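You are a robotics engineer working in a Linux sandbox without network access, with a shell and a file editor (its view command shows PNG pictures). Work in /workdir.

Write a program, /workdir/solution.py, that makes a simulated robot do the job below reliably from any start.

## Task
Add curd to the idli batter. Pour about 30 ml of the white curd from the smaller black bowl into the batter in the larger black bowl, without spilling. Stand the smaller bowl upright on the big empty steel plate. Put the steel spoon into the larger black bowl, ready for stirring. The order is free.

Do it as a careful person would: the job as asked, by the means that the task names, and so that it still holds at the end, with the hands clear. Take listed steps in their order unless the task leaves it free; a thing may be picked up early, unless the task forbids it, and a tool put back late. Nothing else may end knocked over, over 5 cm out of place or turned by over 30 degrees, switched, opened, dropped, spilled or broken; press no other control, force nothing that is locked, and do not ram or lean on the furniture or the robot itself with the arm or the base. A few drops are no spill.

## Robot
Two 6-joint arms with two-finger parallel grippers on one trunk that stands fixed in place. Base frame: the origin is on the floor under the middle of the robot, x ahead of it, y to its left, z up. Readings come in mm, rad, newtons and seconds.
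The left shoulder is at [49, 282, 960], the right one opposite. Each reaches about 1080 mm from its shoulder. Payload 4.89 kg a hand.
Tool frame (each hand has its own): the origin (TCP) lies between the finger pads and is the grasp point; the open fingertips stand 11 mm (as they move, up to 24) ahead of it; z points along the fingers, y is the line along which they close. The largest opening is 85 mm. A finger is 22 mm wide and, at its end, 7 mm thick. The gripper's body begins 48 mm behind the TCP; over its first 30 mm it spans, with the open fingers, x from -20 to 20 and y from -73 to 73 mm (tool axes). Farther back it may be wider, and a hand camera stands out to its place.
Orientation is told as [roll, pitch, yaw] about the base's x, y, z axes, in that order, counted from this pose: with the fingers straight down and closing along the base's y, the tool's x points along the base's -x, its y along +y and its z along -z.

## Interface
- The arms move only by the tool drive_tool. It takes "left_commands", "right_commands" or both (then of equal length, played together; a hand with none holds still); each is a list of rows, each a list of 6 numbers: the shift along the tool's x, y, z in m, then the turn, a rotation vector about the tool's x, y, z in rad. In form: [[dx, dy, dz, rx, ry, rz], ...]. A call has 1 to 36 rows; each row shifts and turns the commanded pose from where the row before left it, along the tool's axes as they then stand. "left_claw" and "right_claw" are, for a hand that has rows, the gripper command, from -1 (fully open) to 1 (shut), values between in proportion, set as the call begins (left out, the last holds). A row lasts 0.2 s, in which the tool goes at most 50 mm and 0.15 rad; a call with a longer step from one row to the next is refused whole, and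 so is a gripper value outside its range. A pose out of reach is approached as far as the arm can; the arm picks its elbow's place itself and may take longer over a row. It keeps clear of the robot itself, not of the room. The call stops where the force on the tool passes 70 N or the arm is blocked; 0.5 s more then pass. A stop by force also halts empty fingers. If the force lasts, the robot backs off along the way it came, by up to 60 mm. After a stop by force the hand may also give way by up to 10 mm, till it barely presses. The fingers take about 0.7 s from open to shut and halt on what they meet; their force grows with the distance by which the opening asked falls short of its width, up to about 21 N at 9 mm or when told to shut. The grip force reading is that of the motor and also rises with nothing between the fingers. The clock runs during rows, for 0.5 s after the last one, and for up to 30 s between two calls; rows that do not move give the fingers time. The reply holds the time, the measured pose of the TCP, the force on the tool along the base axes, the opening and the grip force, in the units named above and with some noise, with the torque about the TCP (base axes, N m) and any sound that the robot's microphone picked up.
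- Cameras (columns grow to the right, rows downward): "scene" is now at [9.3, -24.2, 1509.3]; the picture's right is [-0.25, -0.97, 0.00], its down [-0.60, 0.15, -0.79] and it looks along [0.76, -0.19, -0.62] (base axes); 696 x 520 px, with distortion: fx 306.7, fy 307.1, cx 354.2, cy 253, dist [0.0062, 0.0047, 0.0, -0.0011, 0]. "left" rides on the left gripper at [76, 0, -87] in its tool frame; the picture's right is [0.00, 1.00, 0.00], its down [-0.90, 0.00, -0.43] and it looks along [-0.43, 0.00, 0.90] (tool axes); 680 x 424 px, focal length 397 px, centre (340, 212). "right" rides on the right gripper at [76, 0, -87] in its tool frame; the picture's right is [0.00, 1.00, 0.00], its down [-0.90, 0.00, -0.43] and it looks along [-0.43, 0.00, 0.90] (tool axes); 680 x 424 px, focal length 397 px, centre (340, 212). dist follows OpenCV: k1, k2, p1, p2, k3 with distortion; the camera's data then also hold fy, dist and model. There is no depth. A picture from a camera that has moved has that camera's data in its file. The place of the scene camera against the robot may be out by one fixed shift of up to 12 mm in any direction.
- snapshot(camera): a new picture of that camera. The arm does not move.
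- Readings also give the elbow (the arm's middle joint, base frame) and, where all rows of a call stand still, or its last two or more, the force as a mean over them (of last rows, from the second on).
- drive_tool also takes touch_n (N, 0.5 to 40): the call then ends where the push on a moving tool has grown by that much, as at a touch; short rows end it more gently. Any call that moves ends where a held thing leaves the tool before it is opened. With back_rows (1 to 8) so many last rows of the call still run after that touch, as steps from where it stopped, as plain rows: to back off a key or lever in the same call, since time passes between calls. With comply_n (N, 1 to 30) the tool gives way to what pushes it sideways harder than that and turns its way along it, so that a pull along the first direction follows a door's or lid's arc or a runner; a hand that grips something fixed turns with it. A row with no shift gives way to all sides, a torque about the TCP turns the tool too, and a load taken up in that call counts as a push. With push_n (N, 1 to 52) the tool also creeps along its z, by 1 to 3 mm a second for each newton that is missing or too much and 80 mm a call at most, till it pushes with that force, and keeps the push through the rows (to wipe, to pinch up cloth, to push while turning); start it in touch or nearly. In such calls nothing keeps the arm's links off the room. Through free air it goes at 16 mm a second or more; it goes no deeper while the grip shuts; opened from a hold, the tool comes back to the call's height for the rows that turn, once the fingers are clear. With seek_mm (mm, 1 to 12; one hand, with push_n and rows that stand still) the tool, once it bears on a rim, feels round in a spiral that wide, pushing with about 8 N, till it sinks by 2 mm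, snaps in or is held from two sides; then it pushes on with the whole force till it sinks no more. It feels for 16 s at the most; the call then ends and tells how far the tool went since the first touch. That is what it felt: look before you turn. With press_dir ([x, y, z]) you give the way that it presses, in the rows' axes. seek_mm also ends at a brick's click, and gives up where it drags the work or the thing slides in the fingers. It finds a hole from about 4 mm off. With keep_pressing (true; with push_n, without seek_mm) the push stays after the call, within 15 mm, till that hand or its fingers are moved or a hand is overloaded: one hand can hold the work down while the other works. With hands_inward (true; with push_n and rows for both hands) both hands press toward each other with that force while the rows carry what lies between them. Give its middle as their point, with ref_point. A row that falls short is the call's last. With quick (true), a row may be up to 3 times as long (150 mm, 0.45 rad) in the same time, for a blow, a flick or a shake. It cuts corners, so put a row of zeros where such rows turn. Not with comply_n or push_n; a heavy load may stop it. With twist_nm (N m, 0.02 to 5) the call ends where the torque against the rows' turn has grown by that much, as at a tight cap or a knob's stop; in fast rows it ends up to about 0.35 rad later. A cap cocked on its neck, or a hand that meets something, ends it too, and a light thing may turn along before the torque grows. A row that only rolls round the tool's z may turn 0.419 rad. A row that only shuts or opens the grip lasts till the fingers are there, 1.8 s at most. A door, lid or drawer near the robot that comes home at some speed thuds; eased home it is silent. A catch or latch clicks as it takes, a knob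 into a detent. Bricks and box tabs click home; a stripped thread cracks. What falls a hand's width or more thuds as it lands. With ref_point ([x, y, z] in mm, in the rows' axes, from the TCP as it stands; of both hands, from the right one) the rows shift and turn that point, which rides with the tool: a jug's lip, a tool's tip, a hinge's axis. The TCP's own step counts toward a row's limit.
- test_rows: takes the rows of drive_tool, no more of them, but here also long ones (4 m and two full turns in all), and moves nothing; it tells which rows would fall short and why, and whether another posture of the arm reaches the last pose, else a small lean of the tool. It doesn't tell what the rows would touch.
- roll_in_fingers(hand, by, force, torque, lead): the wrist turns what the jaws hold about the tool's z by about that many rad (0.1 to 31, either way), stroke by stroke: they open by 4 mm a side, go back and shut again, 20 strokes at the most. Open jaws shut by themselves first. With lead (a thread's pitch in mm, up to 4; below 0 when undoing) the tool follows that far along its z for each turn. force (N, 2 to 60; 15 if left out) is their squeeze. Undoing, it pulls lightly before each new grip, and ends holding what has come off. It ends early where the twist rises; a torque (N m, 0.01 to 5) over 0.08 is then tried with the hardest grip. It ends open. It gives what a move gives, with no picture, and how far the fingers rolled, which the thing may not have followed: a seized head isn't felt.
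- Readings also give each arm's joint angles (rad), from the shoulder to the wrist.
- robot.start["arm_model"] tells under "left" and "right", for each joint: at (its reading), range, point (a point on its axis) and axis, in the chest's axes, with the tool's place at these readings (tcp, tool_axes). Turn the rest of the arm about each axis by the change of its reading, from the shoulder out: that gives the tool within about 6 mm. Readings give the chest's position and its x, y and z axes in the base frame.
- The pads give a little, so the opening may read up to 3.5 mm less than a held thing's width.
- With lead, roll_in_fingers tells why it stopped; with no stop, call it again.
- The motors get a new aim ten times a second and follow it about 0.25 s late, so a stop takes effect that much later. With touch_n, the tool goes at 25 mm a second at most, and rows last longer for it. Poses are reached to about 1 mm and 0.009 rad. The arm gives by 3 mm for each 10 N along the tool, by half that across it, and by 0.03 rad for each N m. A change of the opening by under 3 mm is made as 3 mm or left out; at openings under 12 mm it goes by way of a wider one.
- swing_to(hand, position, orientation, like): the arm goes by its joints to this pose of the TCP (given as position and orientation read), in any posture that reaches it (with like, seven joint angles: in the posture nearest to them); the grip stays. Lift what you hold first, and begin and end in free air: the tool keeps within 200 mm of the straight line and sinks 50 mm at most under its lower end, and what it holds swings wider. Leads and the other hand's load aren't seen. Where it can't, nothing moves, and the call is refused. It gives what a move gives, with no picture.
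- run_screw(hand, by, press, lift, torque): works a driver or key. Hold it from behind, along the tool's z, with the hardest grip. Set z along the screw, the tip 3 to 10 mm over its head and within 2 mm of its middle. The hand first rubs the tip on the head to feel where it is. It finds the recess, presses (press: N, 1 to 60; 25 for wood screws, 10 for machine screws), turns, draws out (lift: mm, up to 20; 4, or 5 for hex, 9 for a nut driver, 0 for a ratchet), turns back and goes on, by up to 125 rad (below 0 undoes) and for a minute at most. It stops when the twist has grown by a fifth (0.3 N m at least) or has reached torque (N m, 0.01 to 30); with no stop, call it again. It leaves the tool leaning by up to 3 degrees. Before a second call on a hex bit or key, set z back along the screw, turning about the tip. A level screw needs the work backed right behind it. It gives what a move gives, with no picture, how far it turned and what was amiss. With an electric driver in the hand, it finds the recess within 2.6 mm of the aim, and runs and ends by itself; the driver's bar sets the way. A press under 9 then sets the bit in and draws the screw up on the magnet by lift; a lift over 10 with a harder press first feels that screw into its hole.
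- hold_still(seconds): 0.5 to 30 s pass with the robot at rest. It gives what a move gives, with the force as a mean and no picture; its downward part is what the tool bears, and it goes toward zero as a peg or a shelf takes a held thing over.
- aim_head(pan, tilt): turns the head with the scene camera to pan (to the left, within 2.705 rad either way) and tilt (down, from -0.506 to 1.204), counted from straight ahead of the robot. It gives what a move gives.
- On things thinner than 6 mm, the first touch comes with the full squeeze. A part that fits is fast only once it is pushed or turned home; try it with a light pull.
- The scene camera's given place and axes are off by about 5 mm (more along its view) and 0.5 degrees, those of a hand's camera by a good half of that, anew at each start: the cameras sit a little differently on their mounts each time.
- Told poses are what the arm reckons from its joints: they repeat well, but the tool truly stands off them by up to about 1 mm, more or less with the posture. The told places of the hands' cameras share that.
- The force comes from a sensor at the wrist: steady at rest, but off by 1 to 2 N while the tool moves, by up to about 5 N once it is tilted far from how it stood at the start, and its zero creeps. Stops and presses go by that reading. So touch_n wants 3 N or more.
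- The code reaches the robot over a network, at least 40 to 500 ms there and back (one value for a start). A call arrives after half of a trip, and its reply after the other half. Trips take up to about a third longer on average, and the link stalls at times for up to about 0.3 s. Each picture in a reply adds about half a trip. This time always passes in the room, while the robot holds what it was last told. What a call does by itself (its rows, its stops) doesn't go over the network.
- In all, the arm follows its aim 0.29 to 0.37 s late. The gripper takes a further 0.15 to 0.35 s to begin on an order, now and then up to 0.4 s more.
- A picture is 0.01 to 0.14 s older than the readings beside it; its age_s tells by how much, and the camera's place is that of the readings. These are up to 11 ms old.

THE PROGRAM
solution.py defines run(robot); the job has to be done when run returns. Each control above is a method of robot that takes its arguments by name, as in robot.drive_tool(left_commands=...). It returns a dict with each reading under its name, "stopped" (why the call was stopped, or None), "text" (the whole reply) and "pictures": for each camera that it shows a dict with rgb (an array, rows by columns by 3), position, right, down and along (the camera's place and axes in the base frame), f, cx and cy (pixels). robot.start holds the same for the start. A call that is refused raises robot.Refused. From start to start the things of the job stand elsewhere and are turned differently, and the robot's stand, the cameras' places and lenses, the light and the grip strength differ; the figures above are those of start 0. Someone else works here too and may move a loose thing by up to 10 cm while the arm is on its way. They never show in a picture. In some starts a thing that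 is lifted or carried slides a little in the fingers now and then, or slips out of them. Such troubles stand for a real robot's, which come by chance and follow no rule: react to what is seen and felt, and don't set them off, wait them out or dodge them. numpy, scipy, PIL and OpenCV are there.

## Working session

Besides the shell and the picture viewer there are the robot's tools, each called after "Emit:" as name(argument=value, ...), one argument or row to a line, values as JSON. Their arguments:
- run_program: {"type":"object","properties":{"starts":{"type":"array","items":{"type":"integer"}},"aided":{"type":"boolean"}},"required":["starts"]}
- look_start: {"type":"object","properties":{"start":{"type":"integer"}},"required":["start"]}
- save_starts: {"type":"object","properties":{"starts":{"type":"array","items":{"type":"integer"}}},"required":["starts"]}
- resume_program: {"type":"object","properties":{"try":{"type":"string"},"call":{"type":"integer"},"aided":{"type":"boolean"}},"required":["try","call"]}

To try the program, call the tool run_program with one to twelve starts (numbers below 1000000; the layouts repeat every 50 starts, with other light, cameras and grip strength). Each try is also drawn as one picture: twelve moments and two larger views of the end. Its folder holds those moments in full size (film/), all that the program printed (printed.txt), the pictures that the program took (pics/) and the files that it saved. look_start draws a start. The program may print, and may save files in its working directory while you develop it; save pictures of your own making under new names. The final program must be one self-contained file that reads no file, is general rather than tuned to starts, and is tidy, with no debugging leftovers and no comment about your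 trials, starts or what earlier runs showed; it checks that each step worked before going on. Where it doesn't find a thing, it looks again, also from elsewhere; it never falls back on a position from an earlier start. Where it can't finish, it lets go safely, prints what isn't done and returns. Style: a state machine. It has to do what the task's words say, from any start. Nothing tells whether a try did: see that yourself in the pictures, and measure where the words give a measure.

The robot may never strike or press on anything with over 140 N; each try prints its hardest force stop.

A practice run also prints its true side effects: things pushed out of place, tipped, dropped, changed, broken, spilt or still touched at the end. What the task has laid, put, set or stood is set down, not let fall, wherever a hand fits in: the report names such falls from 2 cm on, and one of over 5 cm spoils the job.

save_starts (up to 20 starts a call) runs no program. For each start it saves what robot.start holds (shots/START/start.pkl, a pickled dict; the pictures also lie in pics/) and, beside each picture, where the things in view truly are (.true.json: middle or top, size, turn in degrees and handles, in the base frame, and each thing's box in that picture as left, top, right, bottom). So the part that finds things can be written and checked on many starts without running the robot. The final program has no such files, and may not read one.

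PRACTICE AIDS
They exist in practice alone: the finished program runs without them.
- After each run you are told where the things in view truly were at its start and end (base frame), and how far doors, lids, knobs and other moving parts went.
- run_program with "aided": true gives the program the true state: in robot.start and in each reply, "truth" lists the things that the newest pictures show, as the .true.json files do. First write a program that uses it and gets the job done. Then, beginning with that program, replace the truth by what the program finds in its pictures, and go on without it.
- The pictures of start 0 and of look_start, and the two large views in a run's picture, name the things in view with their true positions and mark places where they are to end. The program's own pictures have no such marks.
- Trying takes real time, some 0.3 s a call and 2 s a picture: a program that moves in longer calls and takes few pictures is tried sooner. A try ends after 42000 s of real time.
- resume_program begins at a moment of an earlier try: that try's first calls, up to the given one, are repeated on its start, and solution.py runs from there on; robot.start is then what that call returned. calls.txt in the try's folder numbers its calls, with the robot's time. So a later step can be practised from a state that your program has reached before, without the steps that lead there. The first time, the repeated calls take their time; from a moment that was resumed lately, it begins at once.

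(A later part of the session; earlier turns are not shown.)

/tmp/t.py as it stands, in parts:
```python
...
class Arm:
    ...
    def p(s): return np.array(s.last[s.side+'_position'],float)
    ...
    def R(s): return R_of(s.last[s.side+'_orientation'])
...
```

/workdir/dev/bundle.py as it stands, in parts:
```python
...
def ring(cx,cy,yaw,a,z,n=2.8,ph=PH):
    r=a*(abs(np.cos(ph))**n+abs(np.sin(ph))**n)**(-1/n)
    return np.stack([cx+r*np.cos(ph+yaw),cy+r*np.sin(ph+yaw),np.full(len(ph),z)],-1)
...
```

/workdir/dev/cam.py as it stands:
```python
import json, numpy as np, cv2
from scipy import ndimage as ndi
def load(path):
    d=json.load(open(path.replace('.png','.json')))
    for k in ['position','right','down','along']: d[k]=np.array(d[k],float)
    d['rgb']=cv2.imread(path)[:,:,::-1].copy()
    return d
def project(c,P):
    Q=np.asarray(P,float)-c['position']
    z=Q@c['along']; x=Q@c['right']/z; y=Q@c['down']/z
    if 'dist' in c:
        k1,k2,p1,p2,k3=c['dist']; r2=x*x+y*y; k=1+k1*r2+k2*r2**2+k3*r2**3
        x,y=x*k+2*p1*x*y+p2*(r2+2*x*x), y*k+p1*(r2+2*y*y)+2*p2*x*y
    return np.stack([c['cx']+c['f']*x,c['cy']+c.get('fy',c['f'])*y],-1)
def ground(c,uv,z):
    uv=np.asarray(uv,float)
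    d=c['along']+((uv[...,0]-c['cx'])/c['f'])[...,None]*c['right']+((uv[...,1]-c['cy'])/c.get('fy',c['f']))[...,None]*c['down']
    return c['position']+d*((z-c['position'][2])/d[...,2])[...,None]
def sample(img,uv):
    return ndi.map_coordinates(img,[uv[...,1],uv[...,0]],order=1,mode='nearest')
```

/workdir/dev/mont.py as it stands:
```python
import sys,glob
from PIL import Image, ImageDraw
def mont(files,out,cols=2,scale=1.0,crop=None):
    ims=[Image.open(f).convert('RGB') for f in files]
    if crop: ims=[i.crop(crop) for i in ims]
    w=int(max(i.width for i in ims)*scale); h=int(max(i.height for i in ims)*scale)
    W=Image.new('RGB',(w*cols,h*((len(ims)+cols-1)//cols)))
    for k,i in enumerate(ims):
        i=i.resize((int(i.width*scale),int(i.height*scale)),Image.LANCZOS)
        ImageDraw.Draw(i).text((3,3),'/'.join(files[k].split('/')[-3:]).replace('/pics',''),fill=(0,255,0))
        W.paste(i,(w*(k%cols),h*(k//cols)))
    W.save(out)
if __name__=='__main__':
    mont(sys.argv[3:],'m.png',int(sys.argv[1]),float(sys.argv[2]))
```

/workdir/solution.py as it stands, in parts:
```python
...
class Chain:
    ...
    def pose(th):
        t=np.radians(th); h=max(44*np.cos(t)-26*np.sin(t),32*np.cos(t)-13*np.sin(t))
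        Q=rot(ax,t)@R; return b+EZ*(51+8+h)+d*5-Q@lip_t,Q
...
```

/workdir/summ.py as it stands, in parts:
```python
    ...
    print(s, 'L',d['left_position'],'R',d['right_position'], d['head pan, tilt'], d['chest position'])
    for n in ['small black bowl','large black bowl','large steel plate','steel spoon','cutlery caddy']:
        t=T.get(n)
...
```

View /workdir/m.png

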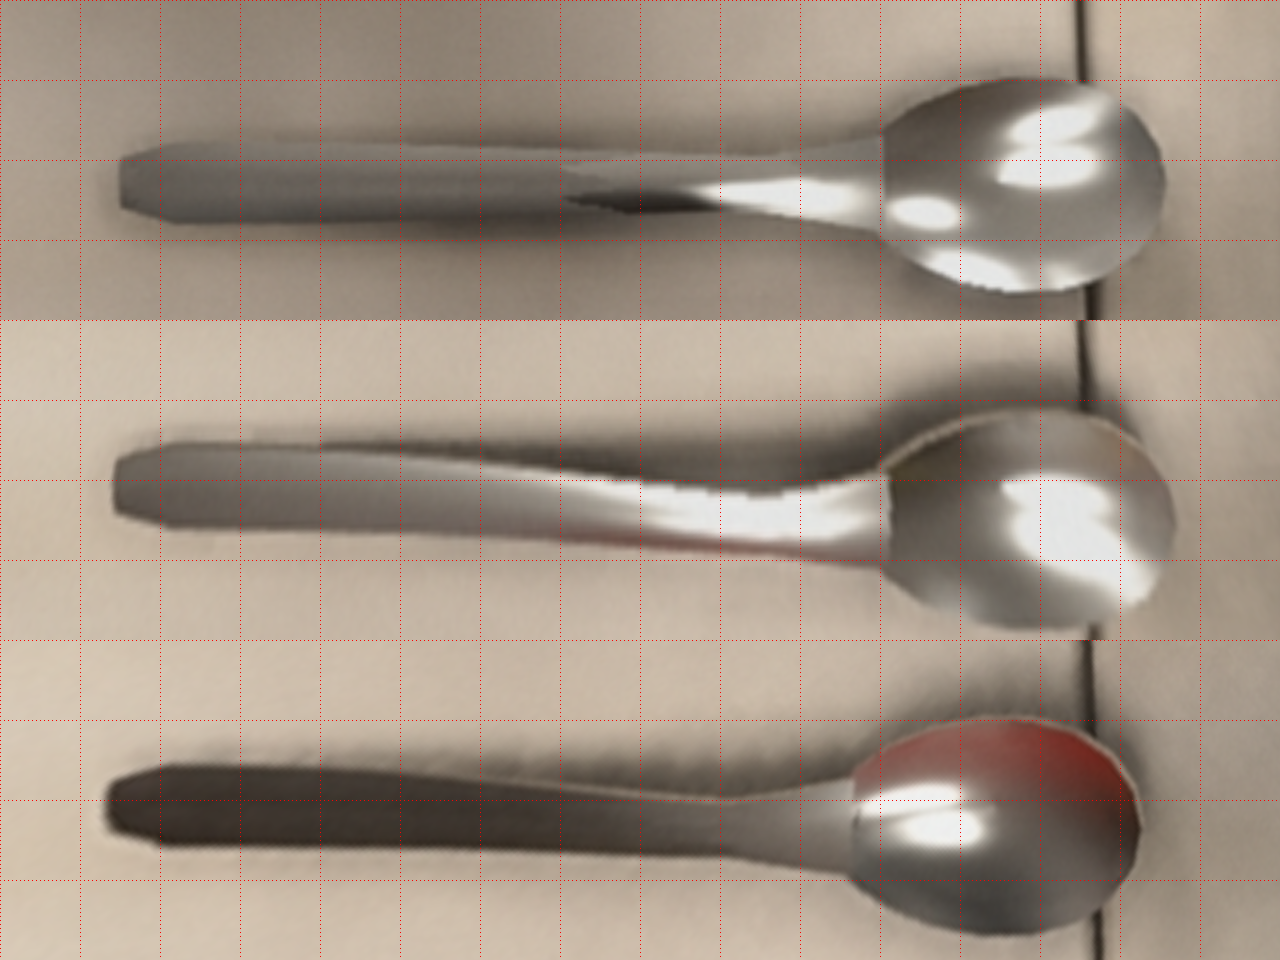

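```bash
cd /workdir; cat > dev/p1_vision.py <<'E'
"""Add curd to the idli batter.

The left hand does the job and its camera does all the seeing; the right hand is parked.
The small bowl is pinched by its wall and tilted step by step over the large one, while the
rise of the batter's level gauges what has been poured. The small bowl is then stood on the
steel plate, and the spoon is laid into the batter with its handle on the rim.

Lengths are in mm and angles in rad, in the base frame unless said otherwise.
"""
import itertools
from dataclasses import dataclass, replace

import cv2
import numpy as np
from scipy import ndimage
from scipy.spatial.transform import Rotation

UP = np.array([0.0, 0.0, 1.0])
FINGERS_DOWN = np.diag([-1.0, 1.0, -1.0])
DEG = np.pi / 180

TIP = 24.0                      # the nearly shut fingertips stand so far ahead of the TCP
WALL = 2.6                      # thickness of a bowl's wall
SQUARENESS = 2.8                # exponent of the bowls' superelliptic plan
AREA_FACTOR = 3.476             # area of that plan over its half width squared
EDGE_BIAS = 0.35                # px by which blur moves an edge toward its dark side
PLATE_RADIUS, PLATE_HEIGHT = 123.0, 23.0
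SPOON_OUTLINE = np.array([(-66, 3), (-59, 5), (-35, 5.1), (-10, 4.4), (12, 3.7), (30, 6),
                          (34, 9.8), (40, 12.5), (48, 13.5), (56, 12), (62, 8.5), (66, 2)])
SPOON_HEIGHT = 4.0


# ---------------------------------------------------------------- geometry

def turn(vector):
    """The rotation matrix of a rotation vector."""
    return cv2.Rodrigues(np.asarray(vector, float))[0]


def turn_vector(matrix):
    return Rotation.from_matrix(matrix).as_rotvec()


def heading(angle):
    return np.array([np.cos(angle), np.sin(angle), 0.0])


def bearing(vector):
    return np.arctan2(vector[1], vector[0])


def wrap(angle, period=2 * np.pi):
    return (angle + period / 2) % period - period / 2


def apart(a, b):
    """Horizontal distance between two points."""
    return float(np.hypot(a[0] - b[0], a[1] - b[1]))


@dataclass(frozen=True)
class Pose:
    p: np.ndarray
    R: np.ndarray

    def __call__(self, points):
        return np.asarray(points) @ self.R.T + self.p

    def __matmul__(self, other):
        return Pose(self(other.p), self.R @ other.R)

    def inverse(self):
        return Pose(-self.R.T @ self.p, self.R.T)

    def shifted(self, shift):
        return Pose(self.p + shift, self.R)

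    def toward(self, other, part):
        """The pose that lies this part of the way to the other."""
        return Pose(self.p + part * (other.p - self.p),
                    turn(part * turn_vector(other.R @ self.R.T)) @ self.R)


def upright(point, yaw):
    return Pose(np.asarray(point, float), turn(UP * yaw))


def hand_hull(opening):
    """Corner points of the two fingers with their links, in the tool frame."""
    half = opening / 2
    tip = TIP - 13 * (opening / 85) ** 2
    side = [(11, half, tip), (11, half + 7, tip), (12, half + 15, tip - 18),
            (14, half + 27, tip - 42), (20, 0.25 * half + 62, -48), (20, half, -48)]
    return [np.array([(sx * x, sy * y, z) for x, y, z in side for sx in (-1, 1)]) for sy in (-1, 1)]


# ---------------------------------------------------------------- pictures

class View:
    """One picture of the hand camera, with its pose and the parts that the hand hides."""

    def __init__(self, picture, camera, tool, opening):
        self.camera, self.tool = camera, tool
        self.f = picture["f"]
        self.centre = np.array([picture["cx"], picture["cy"]]) - 0.5
        self.rgb = np.asarray(picture["rgb"], np.float32) / 255
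        self.grey = self.rgb.mean(2)
        self.light = self.grey ** 1.6
        self.free = np.zeros(self.grey.shape, np.uint8)
        self.free[3:-3, 3:-3] = 1
        for finger in hand_hull(opening):
            self.hide(tool(finger), 5)

    def project(self, points):
        local = (np.asarray(points) - self.camera.p) @ self.camera.R
        return self.centre + self.f * local[..., :2] / np.maximum(local[..., 2:], 1.0)

    def on_plane(self, pixels, height):
        flat = (np.asarray(pixels, float) - self.centre) / self.f
        rays = np.concatenate([flat, np.ones_like(flat[..., :1])], -1) @ self.camera.R.T
        return self.camera.p + rays * (height - self.camera.p[2]) / np.minimum(rays[..., 2:], -1e-3)

    def hide(self, points, margin):
        hull = cv2.convexHull(self.project(points).clip(-9000, 9000).round().astype(np.int32))
        cv2.fillConvexPoly(self.free, hull, 0)
        cv2.polylines(self.free, [hull], True, 0, 2 * margin)

    def sample(self, image, pixels, order=1):
        return ndimage.map_coordinates(image, [pixels[..., 1], pixels[..., 0]], order=order)

    def sees(self, pixels):
        return self.sample(self.free, pixels, 0) > 0

    def from_above(self, image, centre, reach, step):
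        """The image redrawn on the level plane through centre: rows run along y, columns along x."""
        ticks = np.arange(-reach, reach + step / 2, step)
        x, y = np.meshgrid(ticks, ticks)
        points = centre + np.stack([x, y, np.zeros_like(x)], -1)
        pixels = self.project(points).astype(np.float32)
        shrink = step * self.f / np.linalg.norm(centre - self.camera.p)
        smooth = cv2.GaussianBlur(image, (0, 0), max(0.5, 0.45 * shrink))
        return cv2.remap(smooth, pixels, None, cv2.INTER_LINEAR), self.sees(pixels), points


# ---------------------------------------------------------------- bowls

ROUND = np.linspace(0, 2 * np.pi, 120, endpoint=False)
PLAN = (np.stack([np.cos(ROUND), np.sin(ROUND), 0 * ROUND], 1)
        * ((abs(np.cos(ROUND)) ** SQUARENESS + abs(np.sin(ROUND)) ** SQUARENESS) ** (-1 / SQUARENESS))[:, None])
ALONG_PLAN = np.roll(PLAN, -1, 0) - np.roll(PLAN, 1, 0)


def plan_radius(points):
    return (abs(points[..., 0]) ** SQUARENESS + abs(points[..., 1]) ** SQUARENESS) ** (1 / SQUARENESS)


@dataclass(frozen=True)
class Shape:
    """A rounded square bowl with a conical wall. Its frame lies in the middle of its foot."""
    name: str
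    rim: float          # half width of the rim's centre line
    rim_height: float
    slope: float        # half width that the wall gains with each mm of height
    foot: float         # half width of the foot

    def inside(self, height):
        return self.rim - WALL / 2 * np.hypot(1, self.slope) + self.slope * (height - self.rim_height)

    def body(self):
        """Points on the outside."""
        knee = 0.28 * self.rim_height
        rings = [(self.rim + WALL / 2, self.rim_height + WALL / 2),
                 (self.inside(knee) + WALL, knee), (self.foot, 0.0)]
        return np.concatenate([PLAN[::5] * half + UP * height for half, height in rings])

    def millilitres(self, low, high):
        a, b = self.inside(low), self.inside(high)
        return AREA_FACTOR * (a * a + a * b + b * b) / 3 * (high - low) / 1000


SMALL = Shape("small black bowl", 43.7, 42.75, 0.41, 22.0)
LARGE = Shape("large black bowl", 54.7, 49.7, 0.447, 28.0)


@dataclass(frozen=True)
class Bowl:
    shape: Shape
    pose: Pose
    level: float = None     # height of a level content over the foot; None if it lies uneven
    rim_found: int = 0      # outline points that the picture confirmed
    level_found: int = 0
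    match: float = 0.0      # their share of those in sight

    @property
    def yaw(self):
        return bearing(self.pose.R[:, 0])


def bowl_edges(view, bowl):
    """The edges that a bowl should show, in three runs: the rim's outside, the rim's inside where
    it hides the content, and the content's shore. Gives their pixels, their normals (from dark
    to bright) and which of them are in sight."""
    shape = bowl.shape
    eye = bowl.pose.inverse()(view.camera.p)
    level = bowl.level if bowl.level is not None else shape.rim_height - 12
    line = PLAN * shape.rim + UP * shape.rim_height
    shore = PLAN * shape.inside(level) + UP * level
    aside = np.cross(line - eye, ALONG_PLAN)
    aside *= WALL / 2 / np.linalg.norm(aside, axis=1, keepdims=True)

    def seen_at(points, height):
        return plan_radius(eye + (points - eye) * ((height - eye[2]) / (points[:, 2:] - eye[2])))

    under = PLAN * (shape.rim - 11 * shape.slope) + UP * (shape.rim_height - 10)
    in_sight = np.concatenate([seen_at(under, shape.rim_height) < shape.rim - 1.0,
                               seen_at(line - aside, level) < shape.inside(level) - 2.0,
                               seen_at(shore, shape.rim_height) < shape.rim - 3.0])
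    if bowl.level is None:
        in_sight[2 * len(PLAN):] = False
    points = np.concatenate([line + aside, line - aside, shore])
    pixels = view.project(bowl.pose(points))
    tangents = view.project(bowl.pose(points + np.tile(ALONG_PLAN, (3, 1)))) - pixels
    normals = np.stack([-tangents[:, 1], tangents[:, 0]], 1)
    normals /= np.linalg.norm(normals, axis=1, keepdims=True)
    normals[len(PLAN):] *= -1
    return pixels - EDGE_BIAS * normals, normals, in_sight


def nearest_edges(view, pixels, normals, reach):
    """Along each normal, the steepest rise of brightness within reach px. Gives how far off it
    lies, whether it is a clear one, and whether that stretch of the picture is free."""
    steps = np.arange(-reach - 2, reach + 2.01, 0.25)
    path = pixels[:, None] + normals[:, None] * steps[:, None]
    profile = view.sample(view.light, path)
    rise = 4 * ndimage.gaussian_filter1d(profile, 3, axis=1, order=1)
    best = rise[:, 8:-8].argmax(1) + 8
    rows = np.arange(len(best))
    before, peak, after = (rise[rows, best + k] for k in (-1, 0, 1))
    offset = steps[best] + 0.125 * ((before - after) / np.minimum(before - 2 * peak + after, -1e-9)).clip(-1, 1)
    dark, bright = profile[rows, best - 8], profile[rows, best + 8]
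    clear = (peak >= before) & (peak >= after) & (peak > 0.02) & (bright > 1.8 * dark)
    return offset, clear, view.sees(path[:, ::4]).all(1)


def fit_bowl(view, vary, spread, reaches):
    """Fits the bowl vary(x) to the picture's edges, from x = 0; spread tells how far each x may be off."""
    spread = np.asarray(spread, float)
    x = np.zeros(len(spread))
    for reach in reaches:
        pixels, normals, in_sight = bowl_edges(view, vary(x))
        offset, clear, free = nearest_edges(view, pixels, normals, reach)
        use = in_sight & clear & free
        slopes = np.stack([((bowl_edges(view, vary(x + 0.01 * step))[0] - pixels) * normals).sum(1)[use] / 0.01
                           for step in np.diag(spread)], 1)
        change = np.zeros(len(x))
        for scale in (reach, reach / 3, reach / 6, reach / 6):
            weight = 1 / (1 + ((offset[use] - slopes @ change) / scale) ** 2) / max(scale, 1.0) ** 2
            change = np.linalg.solve(slopes.T * weight @ slopes + np.eye(len(x)),
                                     slopes.T * weight @ offset[use] - x / spread)
        x += change * spread
    bowl = vary(x)
    pixels, normals, in_sight = bowl_edges(view, bowl)
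    offset, clear, free = nearest_edges(view, pixels, normals, 2)
    found = (in_sight & clear & free & (abs(offset) < 1.0)).reshape(3, -1)
    return replace(bowl, rim_found=int(found[:2].sum()), level_found=int(found[2].sum()),
                   match=found.sum() / max((in_sight & free).sum(), 1))


def edge_score(view, bowl):
    """How well the picture's dark-to-bright edges agree, roughly, with a bowl's."""
    pixels, normals, in_sight = bowl_edges(view, bowl)
    width = 2.5 * view.f / np.linalg.norm(bowl.pose.p - view.camera.p)
    dark, bright = (view.sample(view.grey, pixels + side * width * normals) for side in (-1, 1))
    return ((bright - dark) / (bright + dark + 0.1)).clip(-0.4, 0.4)[in_sight & view.sees(pixels)].sum()


def fit_standing_bowl(view, guess, reaches=(6, 4, 2, 2), height_spread=6.0):
    def vary(x):
        level = None if guess.level is None else guess.level + x[4]
        return Bowl(guess.shape, upright(guess.pose.p + x[:3], guess.yaw + x[3]), level)
    return fit_bowl(view, vary, (8, 8, height_spread, 0.2, 5), reaches)


def white_patches(view, height):
    """The middles, on a level plane, of bright patches of a bowl's content's size in a dark ring."""
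    middles = []
    top = np.percentile(view.grey, 95)
    for cut in (0.3 * top, 0.45 * top, 0.6 * top):
        bright = cv2.morphologyEx((view.grey > cut).astype(np.uint8), cv2.MORPH_OPEN, np.ones((3, 3), np.uint8))
        outlines, _ = cv2.findContours(bright, cv2.RETR_LIST, cv2.CHAIN_APPROX_NONE)
        for outline in outlines:
            if len(outline) < 60 or cv2.contourArea(outline, True) > 0:
                continue
            flat = view.on_plane(outline[:, 0], height)[:, :2].astype(np.float32)
            area = cv2.contourArea(flat)
            if not 1200 < area < 11000 or area < 0.8 * cv2.contourArea(cv2.convexHull(flat)):
                continue
            middle = np.array(cv2.minAreaRect(flat)[0])
            if all(apart(middle, other) > 8 for other in middles):
                middles.append(middle)
    return middles


def find_bowl(view, shape, board, even=True):
    """The best match for a bowl of this shape standing anywhere in the picture, or None."""
    found = []
    for middle in white_patches(view, board + shape.rim_height - 14):
        level = shape.rim_height - 15 if even else None
        shifts = itertools.product(*[(-4, 0, 4) if even else (-15, -10, -5, 0, 5, 10, 15)] * 2)
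        guesses = [Bowl(shape, upright([*(middle + shift), board], yaw), level)
                   for shift in shifts for yaw in np.arange(0, 90, 22.5) * DEG]
        guess = max(guesses, key=lambda bowl: edge_score(view, bowl))
        scale = view.f / np.linalg.norm(guess.pose.p - view.camera.p)
        bowl = fit_standing_bowl(view, guess, (max(3, round(5 * scale)), max(3, round(3 * scale)), 2, 2))
        if stands_out(bowl) and abs(bowl.pose.p[2] - board) < 20:
            found.append(bowl)
    return max(found, key=lambda bowl: bowl.rim_found + bowl.level_found, default=None)


def stands_out(bowl):
    if bowl.level is None:
        return bowl.rim_found >= 45 and bowl.match > 0.45
    return (bowl.rim_found >= 28 and bowl.level_found >= 35 and bowl.match > 0.6
            and 10 < bowl.level < bowl.shape.rim_height - 2)


# ---------------------------------------------------------------- plate and spoon

def edge_maps(image, free, directions, full):
    """For each direction, how clearly (0 to 1) an edge runs across it at each place of a colour image."""
    logged = np.log(image + 0.08)
    gx, gy = (cv2.Sobel(logged, cv2.CV_32F, *order, scale=0.125) for order in ((1, 0), (0, 1)))
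    xx, xy, yy = ((a * b).mean(2) for a, b in ((gx, gx), (gx, gy), (gy, gy)))
    strength = np.sqrt(xx + yy)
    angle = 0.5 * np.arctan2(2 * xy, xx - yy)
    clear = (strength / full).clip(0, 1) * cv2.erode(free.astype(np.uint8), np.ones((3, 3), np.uint8))
    return [(clear * np.cos(angle - direction) ** 8).astype(np.float32) for direction in directions], clear


def sum_along(maps, points, normals, step):
    """For each place of the maps, the mean edge evidence along an outline laid around it."""
    reach = int(np.abs(points).max() / step) + 2
    size = maps[0].shape
    padded = [cv2.copyMakeBorder(one, reach, reach, reach, reach, cv2.BORDER_CONSTANT) for one in maps]
    total = np.zeros(size, np.float32)
    layers = np.round(normals / np.pi * len(maps)).astype(int) % len(maps)
    for (column, row), layer in zip(np.round(points / step).astype(int) + reach, layers):
        total += padded[layer][row:row + size[0], column:column + size[1]]
    return total / len(points)


DIRECTIONS = np.arange(12) * np.pi / 12


def find_plate(view, around, reach):
    """The middle of the big steel plate's foot within reach of a point on the board, or None."""
    step = 2.0
    image, free, points = view.from_above(view.rgb, around + UP * PLATE_HEIGHT, reach + PLATE_RADIUS + 9, step)
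    maps, _ = edge_maps(image, free, DIRECTIONS, 0.04)
    maps = [cv2.dilate(one, np.ones((2, 2), np.uint8)) for one in maps]
    circle = np.stack([np.cos(ROUND), np.sin(ROUND)], 1)
    in_sight = sum_along([free.astype(np.float32)], PLATE_RADIUS * circle, ROUND, step)
    along = np.max([sum_along(maps, (PLATE_RADIUS + more) * circle, ROUND, step) for more in (-2, 0, 2)], 0)
    across = sum_along(maps, PLATE_RADIUS * circle, ROUND + np.pi / 2, step)
    coloured = ((image.max(2) - image.min(2)) > 0.4 * image.max(2) + 0.05) & free
    filled = cv2.blur(coloured.astype(np.float32), (int(PLATE_RADIUS * 1.3 / step),) * 2)
    score = (along - across) / np.maximum(in_sight, 0.45) - filled
    score[np.linalg.norm(points[..., :2] - around[:2], axis=-1) > reach] = 0
    best = np.unravel_index(score.argmax(), score.shape)
    return (points[best] - UP * PLATE_HEIGHT, score[best])


def spoon_outline(grow=0.0):
    """Points along the spoon's outline (x toward its head) and the directions of their normals."""
    corners = np.concatenate([SPOON_OUTLINE, SPOON_OUTLINE[::-1] * [1, -1], SPOON_OUTLINE[:1]])
    lengths = np.linalg.norm(np.diff(corners, axis=0), axis=1) * np.where(corners[1:, 0] + corners[:-1, 0] > 60, 2, 1)
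    marks = np.concatenate([[0], lengths.cumsum()])
    at = np.linspace(0, marks[-1], 80, endpoint=False)
    points = np.stack([np.interp(at, marks, corners[:, k]) for k in (0, 1)], 1)
    tangents = np.roll(points, -1, 0) - np.roll(points, 1, 0)
    normals = np.arctan2(tangents[:, 0], -tangents[:, 1])
    return points + grow * np.stack([np.cos(normals), np.sin(normals)], 1), normals


def match_spoon(view, around, reach, step, yaws):
    image, free, points = view.from_above(view.rgb, around + UP * SPOON_HEIGHT, reach + 80, step)
    maps, clear = edge_maps(image, free, DIRECTIONS, 0.035 * step ** 0.5)
    if step > 1:
        maps = [cv2.dilate(one, np.ones((2, 2), np.uint8)) for one in maps]
    grey = image.mean(2)
    bare = np.percentile(view.grey, 80)
    busy = np.where(free, np.maximum(clear, grey < 0.4 * bare), 0.5).astype(np.float32)
    outside = np.linalg.norm(points[..., :2] - around[:2], axis=-1) > reach
    outline, normals = spoon_outline()
    margin = spoon_outline(11.0)[0][::2]
    best = (-1.0, None)
    for yaw in yaws:
        spin = turn(UP * yaw)[:2, :2].T
        score = (sum_along(maps, outline @ spin, normals + yaw, step)
                 - 0.6 * sum_along([busy], margin @ spin, normals[::2], step))
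        score[outside] = -1
        place = np.unravel_index(score.argmax(), score.shape)
        if score[place] > best[0]:
            best = (score[place], upright(points[place] - UP * SPOON_HEIGHT, yaw))
    return best


def find_spoon(view, around, reach):
    """The pose of the steel spoon (x toward its head) lying within reach of a point, or None."""
    _, rough = match_spoon(view, around, reach, 2.0, np.arange(0, 360, 4) * DEG)
    score, spoon = match_spoon(view, rough.p, 6, 0.8, bearing(rough.R[:, 0]) + np.arange(-4, 4.1, 0.5) * DEG)
    return spoon, score
E
cat > dev/tv.py <<'E'
import sys,os,json,time,pickle,glob; sys.path.insert(0,'dev')
from p1_vision import *
import cam
np.set_printoptions(precision=1,suppress=True,linewidth=200)
MOUNT=Pose(np.array([76.3,0,-86.5]),np.array([[0,1,0],[-0.903,0,-0.4295],[-0.4295,0,0.903]]).T)
def view_of(path,opening=85):
    pic=cam.load(path); c=Pose(pic['position'],Rotation.from_matrix(np.stack([pic['right'],pic['down'],pic['along']],1)).as_matrix())
    return View(pic,c,c@MOUNT.inverse(),opening)
def truths(s):
    T={}
    for f in glob.glob(f'shots/{s}/pics/*.true.json'):
        for t in json.load(open(f))['things']: T[t['name']]=t
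    return T
def seen(v,P): return v.sees(v.project(P)).mean()
if __name__=='__main__':
  for s in sorted(int(x) for x in os.listdir('shots')):
    T=truths(s); out=f'{s:3d} '
    for side in ('left','right'):
        v=view_of(f'shots/{s}/pics/000_{side}.png')
        mid=v.on_plane(v.centre,868)
        if side=='left':
          for sh in (SMALL,LARGE):
            t=T[sh.name]; vis=seen(v,PLAN*sh.rim+[*t['centre'][:2],912]); b=find_bowl(v,sh,868)
            out+=f"|{sh.name[0]} v{vis:.1f} "+(f"{b.pose.p-[*t['centre'][:2],868]} {np.degrees(wrap(b.yaw-t['yaw']*DEG,np.pi/2)):.0f} L{b.level:.1f} m{b.match:.2f} " if b else 'none ')
          t=T['steel spoon']; P=upright(t['centre'],t['yaw']*DEG)(np.c_[spoon_outline()[0],np.zeros(80)])
          t0=time.time(); sp,sc=find_spoon(v,mid,300)
          out+=f"|sp v{seen(v,P):.1f} {sc:.2f} {apart(sp.p,t['centre']):.0f} {np.degrees(wrap(bearing(sp.R[:,0])-t['yaw']*DEG)):.0f} "
        t=T['large steel plate']; pl,sc=find_plate(v,mid,300)
        out+=f"|pl v{seen(v,np.c_[np.cos(ROUND),np.sin(ROUND),0*ROUND]*123+[*t['centre'][:2],891]):.1f} {sc:.2f} {apart(pl,t['centre']):.0f} "
    print(out,flush=True)
E
time python3 dev/tv.py
```

```text
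  0 |s v0.3 none |l v0.8 [ 3.4  1.5 -4.1] -0 L33.1 m0.95 |sp v1.0 0.61 1 1 |pl v0.1 0.46 642 |pl v0.9 0.95 2 
  1 |s v0.7 [1.4 1.  1.7] -0 L25.8 m0.97 |l v1.0 [0.7 0.7 1.9] -0 L33.0 m0.98 |sp v1.0 0.71 3 -1 |pl v0.4 0.44 616 |pl v1.0 0.97 2 
  2 |s v0.4 none |l v0.7 none |sp v1.0 0.37 574 72 |pl v0.0 0.51 766 |pl v1.0 0.97 3 
  3 |s v1.0 [ 4.   0.3 -2.5] -0 L27.6 m0.79 |l v1.0 [ 4.6  0.1 -2.8] 1 L33.0 m0.97 |sp v1.0 0.53 5 0 |pl v0.2 0.47 514 |pl v1.0 0.94 9 
  4 |s v1.0 [ 2.  -1.2 -2. ] 0 L30.1 m0.91 |l v0.7 [ 1.1 -1.1 -1.7] 0 L33.2 m0.96 |sp v1.0 0.55 2 0 |pl v0.0 0.50 415 |pl v1.0 0.97 3 
  5 |s v0.5 none |l v0.7 [ 1.5 -0.4 -1.2] 0 L33.1 m0.95 |sp v1.0 0.72 2 1 |pl v0.2 0.45 642 |pl v0.9 0.97 2 
  6 |s v0.6 none |l v0.7 none |sp v1.0 0.63 6 -2 |pl v0.3 0.36 297 |pl v0.9 0.97 3 
  7 |s v1.0 [ 5.7 -1.4  4. ] 1 L29.8 m0.93 |l v0.7 [ 4.6 -1.1  4.6] -0 L33.0 m0.88 |sp v1.0 0.54 7 1 |pl v0.3 0.40 515 |pl v1.0 0.98 0 
  8 |s v0.5 none |l v0.9 [-0.4  0.3 -0.7] 0 L33.2 m0.97 |sp v1.0 0.70 1 -0 |pl v0.0 0.59 762 |pl v0.9 0.95 4 
  9 |s v0.7 none |l v0.7 [2.1 0.6 1.4] -8 L32.8 m0.64 |sp v1.0 0.55 4 1 |pl v0.1 0.41 595 |pl v1.0 0.96 5 
 10 |s v1.0 [3.5 4.8 0.8] 0 L29.1 m0.81 |l v0.8 [3.9 4.  0.4] 0 L33.2 m0.98 |sp v1.0 0.69 6 -1 |pl v0.2 0.46 643 |pl v1.0 0.96 5 
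 11 |s v1.0 none |l v0.9 [-0.3 -2.9  6.5] 0 L33.0 m0.99 |sp v1.0 0.69 3 0 |pl v0.2 0.44 358 |pl v0.8 0.96 6 
 12 |s v0.3 none |l v0.8 none |sp v1.0 0.64 3 1 |pl v0.3 0.46 408 |pl v1.0 0.97 4 
 13 |s v0.3 none |l v1.0 [0.4 5.  4.3] 0 L33.3 m0.93 |sp v1.0 0.63 8 -0 |pl v0.3 0.36 407 |pl v0.9 0.97 3 
 14 |s v1.0 [-4.9  4.4 -3.4] 1 L25.8 m0.73 |l v1.0 [-3.5  3.2 -4.1] 0 L32.5 m0.97 |sp v1.0 0.70 3 1 |pl v0.3 0.49 640 |pl v1.0 0.95 0 
 15 |s v0.3 none |l v0.6 [-4.7  0.9  3.1] 0 L33.0 m0.84 |sp v1.0 0.67 2 0 |pl v0.0 0.45 641 |pl v0.8 0.95 5 
 16 |s v1.0 none |l v0.4 none |sp v1.0 0.58 5 2 |pl v0.2 0.52 294 |pl v1.0 0.97 3 
 17 |s v1.0 [-0.2  0.3  4. ] -2 L26.4 m0.66 |l v0.8 [0.3 0.2 3.9] 0 L32.7 m0.93 |sp v1.0 0.60 7 0 |pl v0.3 0.38 539 |pl v1.0 0.97 3 
 18 |s v0.9 none |l v0.5 none |sp v0.8 0.31 25 -1 |pl v0.0 0.50 473 |pl v1.0 0.97 7 
 19 |s v0.5 [-3.9  1.9 -4. ] -1 L29.0 m0.89 |l v0.5 none |sp v1.0 0.74 3 -1 |pl v0.2 0.43 304 |pl v1.0 0.97 3 
 50 |s v0.4 none |l v0.8 none |sp v1.0 0.62 3 2 |pl v0.3 0.39 639 |pl v0.8 0.95 3 
 51 |s v0.6 none |l v0.4 none |sp v1.0 0.66 1 -2 |pl v0.0 0.53 425 |pl v0.9 0.96 3 
 52 |s v0.6 [-2.6  3.  -4.5] -1 L24.0 m0.94 |l v0.5 none |sp v1.0 0.62 5 -2 |pl v0.0 0.43 417 |pl v1.0 0.96 5 
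 53 |s v1.0 [2.5 3.9 2.5] 0 L29.3 m0.81 |l v1.0 [2.6 3.3 2.8] 0 L32.6 m0.97 |sp v1.0 0.56 5 1 |pl v0.3 0.49 646 |pl v1.0 0.96 1 
 54 |s v0.4 none |l v0.2 none |sp v1.0 0.59 4 -1 |pl v0.0 0.43 423 |pl v0.8 0.94 8 
 55 |s v0.6 [-3.1  0.3  2.7] 1 L28.4 m1.00 |l v1.0 [-2.5  0.1  2.1] -0 L32.8 m0.98 |sp v1.0 0.68 4 1 |pl v0.3 0.49 613 |pl v0.9 0.96 6 
 56 |s v0.5 none |l v0.7 [ 0.5 -0.6  2. ] -0 L32.8 m0.97 |sp v1.0 0.57 2 -2 |pl v0.3 0.35 462 |pl v1.0 0.95 3 
 57 |s v0.4 none |l v0.7 none |sp v1.0 0.55 1 2 |pl v0.0 0.43 481 |pl v0.9 0.97 0 
 58 |s v1.0 [0.9 0.3 0.3] 1 L26.5 m0.72 |l v0.8 [ 1.9  0.2 -1.2] 3 L32.9 m0.95 |sp v1.0 0.71 2 0 |pl v0.3 0.47 638 |pl v1.0 0.97 5 
 59 |s v0.0 none |l v0.4 none |sp v1.0 0.59 7 1 |pl v0.0 0.44 484 |pl v0.8 0.96 5 
 60 |s v1.0 [ 2.8 -0.2 -1.1] -0 L27.7 m0.80 |l v0.7 [ 3.8 -0.5 -2.2] 0 L32.7 m1.00 |sp v1.0 0.73 4 -0 |pl v0.2 0.48 419 |pl v0.9 0.94 10 
 61 |s v1.0 none |l v1.0 [ 3.7  0.4 -2.3] 0 L33.3 m0.95 |sp v1.0 0.74 2 1 |pl v0.4 0.40 364 |pl v0.9 0.96 6 
 62 |s v0.8 [5.5 1.7 4.3] -0 L30.5 m0.72 |l v0.5 none |sp v1.0 0.58 4 0 |pl v0.0 0.40 411 |pl v0.8 0.95 4 
 63 |s v0.5 none |l v1.0 [-0.7 -5.1  0.8] 0 L32.9 m0.91 |sp v1.0 0.67 4 -0 |pl v0.3 0.46 264 |pl v0.8 0.96 3 
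 64 |s v0.6 none |l v0.8 [1.5 0.3 3.6] -1 L33.0 m0.99 |sp v1.0 0.71 3 2 |pl v0.0 0.46 532 |pl v0.9 0.95 7 
 65 |s v0.3 none |l v1.0 [-1.7 -1.1  0.3] -1 L33.2 m0.89 |sp v1.0 0.62 3 1 |pl v0.3 0.41 287 |pl v0.8 0.97 4 
 66 |s v1.0 none |l v0.3 none |sp v1.0 0.61 5 2 |pl v0.2 0.49 432 |pl v0.9 0.96 13 
 67 |s v0.3 none |l v1.0 [ 0.6 -4.1  4.5] -0 L33.1 m0.98 |sp v0.4 0.33 222 119 |pl v0.0 0.63 758 |pl v0.8 0.96 5 
 68 |s v1.0 [-2.6 -0.1  2.8] 0 L30.3 m0.81 |l v1.0 [-3.3 -0.   3.8] -0 L32.9 m0.90 |sp v1.0 0.61 5 2 |pl v0.0 0.53 643 |pl v1.0 0.96 9 
 69 |s v1.0 [-1.4  1.4  3.3] 0 L25.3 m0.75 |l v0.6 none |sp v1.0 0.68 3 -1 |pl v0.3 0.49 299 |pl v0.9 0.97 3 
real	0m49.994s
user	0m48.821s
sys	0m1.451s
```

```bash
cd /workdir; python3 dev/mont.py 3 0.72 $(for s in 11 16 66 2 12 9; do echo shots/$s/pics/000_left.png; done)
```

```text
(no output)
```

View /workdir/m.png

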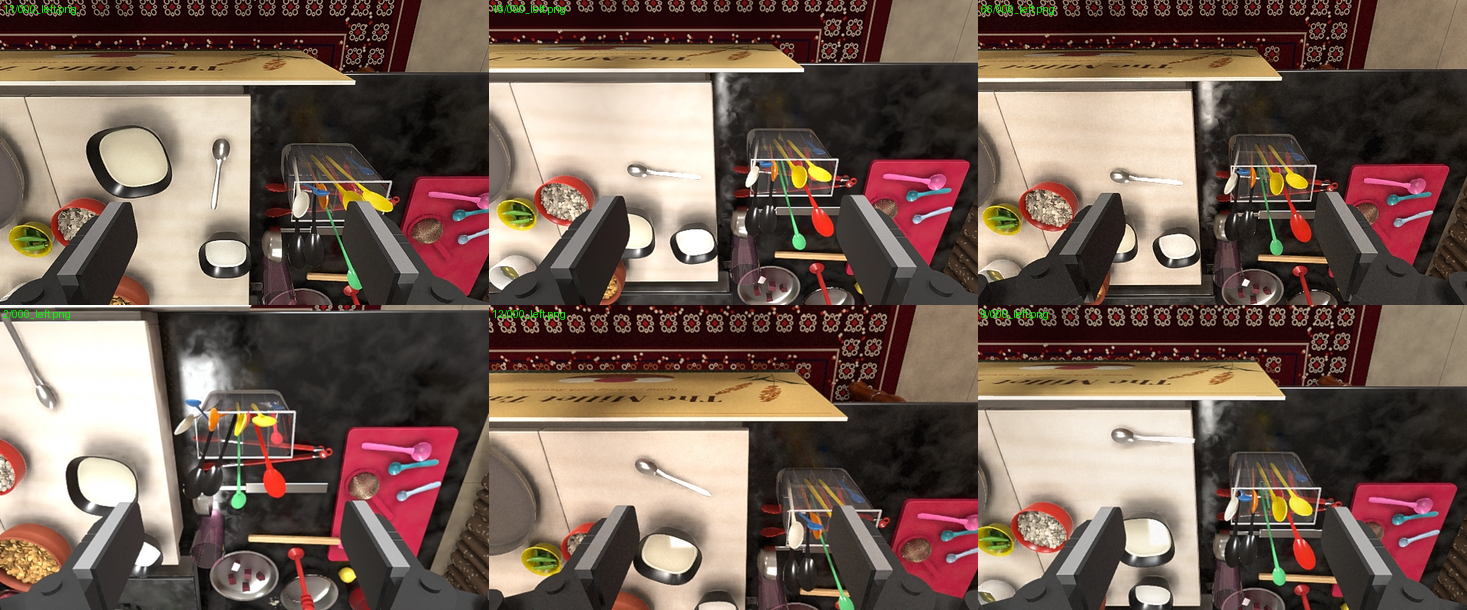

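```bash
cd /workdir; python3 - <<'E'
s=open('dev/p1_vision.py').read()
a=s.index('def white_patches'); b=s.index('def stands_out')
s=s[:a]+'''def ringed_patches(view, shape, around, reach):
    """The likeliest places for a bowl: where a bright patch lies in a dark ring of its size."""
    step = 3.0
    grey, free, points = view.from_above(view.grey, around + UP * (shape.rim_height - 5), reach + 70, step)
    darkest = cv2.erode(grey, np.ones((5, 5), np.uint8))
    in_sight = sum_along([free.astype(np.float32)], shape.rim * CIRCLE, ROUND, step)
    ring = sum_along([darkest * free], shape.rim * CIRCLE, ROUND, step) / np.maximum(in_sight, 0.01)
    width = (int(0.8 * shape.rim / step),) * 2
    patch = cv2.blur(grey * free, width) / np.maximum(cv2.blur(free.astype(np.float32), width), 0.5)
    score = (patch - ring) / (patch + ring + 0.2) * (in_sight > 0.4)
    score[np.linalg.norm(points[..., :2] - around[:2], axis=-1) > reach] = 0
    peaks = np.argwhere((score == ndimage.maximum_filter(score, 11)) & (score > 0.2))
    return [points[tuple(peak)][:2] for peak in sorted(peaks, key=lambda peak: -score[tuple(peak)])[:4]]


def find_bowl(view, shape, around, reach, even=True):
    """The best match for a bowl of this shape standing within reach of a point, or None."""
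    found = []
    level = shape.rim_height - 15 if even else None
    for middle in ringed_patches(view, shape, around, reach):
        guess = Bowl(shape, upright([*middle, around[2]], 0.0), level)
        for ticks, yaws in (((-10, -5, 0, 5, 10), (0, 0.39, 0.79, 1.18)), ((-2.5, 0, 2.5), (-0.15, 0, 0.15))):
            guess = max((replace(guess, pose=upright(guess.pose.p + (dx, dy, 0), guess.yaw + yaw))
                         for dx, dy, yaw in itertools.product(ticks, ticks, yaws)),
                        key=lambda bowl: edge_score(view, bowl))
        scale = view.f / np.linalg.norm(guess.pose.p - view.camera.p)
        bowl = fit_standing_bowl(view, guess, (max(3, round(5 * scale)), max(3, round(3 * scale)), 2, 2))
        if stands_out(bowl) and abs(bowl.pose.p[2] - around[2]) < 20:
            found.append(bowl)
    return max(found, key=lambda bowl: bowl.rim_found + bowl.level_found, default=None)


'''+s[b:]
# move sum_along to the pictures section
a=s.index('def sum_along'); b=s.index('DIRECTIONS =')
sa=s[a:b]; s=s[:a]+s[b:]
s=s.replace("# ---------------------------------------------------------------- bowls\n", sa+"# ---------------------------------------------------------------- bowls\n")
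s=s.replace("ROUND = np.linspace(0, 2 * np.pi, 120, endpoint=False)\n","ROUND = np.linspace(0, 2 * np.pi, 120, endpoint=False)\nCIRCLE = np.stack([np.cos(ROUND), np.sin(ROUND)], 1)\n")
s=s.replace('''PLAN = (np.stack([np.cos(ROUND), np.sin(ROUND), 0 * ROUND], 1)
        * ((abs(np.cos(ROUND)) ** SQUARENESS + abs(np.sin(ROUND)) ** SQUARENESS) ** (-1 / SQUARENESS))[:, None])
''','''PLAN = np.pad(CIRCLE / np.linalg.norm(CIRCLE, SQUARENESS, axis=1, keepdims=True), ((0, 0), (0, 1)))
''')
s=s.replace("    circle = np.stack([np.cos(ROUND), np.sin(ROUND)], 1)\n","").replace("* circle","* CIRCLE")
s=s.replace('''    return (points[best] - UP * PLATE_HEIGHT, score[best])''','''    log("plate", score[best])
    return points[best] - UP * PLATE_HEIGHT if score[best] > 0.72 else None''')
s=s.replace('''    return spoon, score''','''    log("spoon", score)
    return spoon if score > 0.45 else None''')
s=s.replace("# ---------------------------------------------------------------- geometry","def log(*words):\n    print(*(np.round(w, 2) if isinstance(w, (float, np.ndarray, np.floating)) else w for w in words))\n\n\n# ---------------------------------------------------------------- geometry")
open('dev/p1_vision.py','w').write(s)
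E
cat > dev/tv2.py <<'E'
from tv import *
for s in sorted(int(x) for x in os.listdir('shots')):
    T=truths(s); out=f'{s:3d} '
    v=view_of(f'shots/{s}/pics/000_left.png'); mid=v.on_plane(v.centre,868)
    for sh in (SMALL,LARGE):
        t=T[sh.name]; vis=seen(v,PLAN*sh.rim+[*t['centre'][:2],912])
        for even in (True,False) if sh is SMALL else (True,):
            b=find_bowl(v,sh,mid,450,even)
            if (b is None and vis>0.65) or (b and (apart(b.pose.p,t['centre'])>8 or abs(wrap(b.yaw-t['yaw']*DEG,np.pi/2))>.06)):
                out+=f"|{sh.name[0]} {even} v{vis:.1f} "+(f"{b.pose.p-[*t['centre'][:2],868]} {np.degrees(wrap(b.yaw-t['yaw']*DEG,np.pi/2)):.0f} {b.rim_found} m{b.match:.2f} " if b else 'none ')
    if len(out)>4: print(out,flush=True)
E
time python3 dev/tv2.py
```

```text
  7 |l True v0.7 none 
 10 |l True v0.8 none 
 57 |l True v0.7 none 
 60 |l True v0.7 none 
real	0m18.443s
user	0m18.424s
sys	0m0.188s
```

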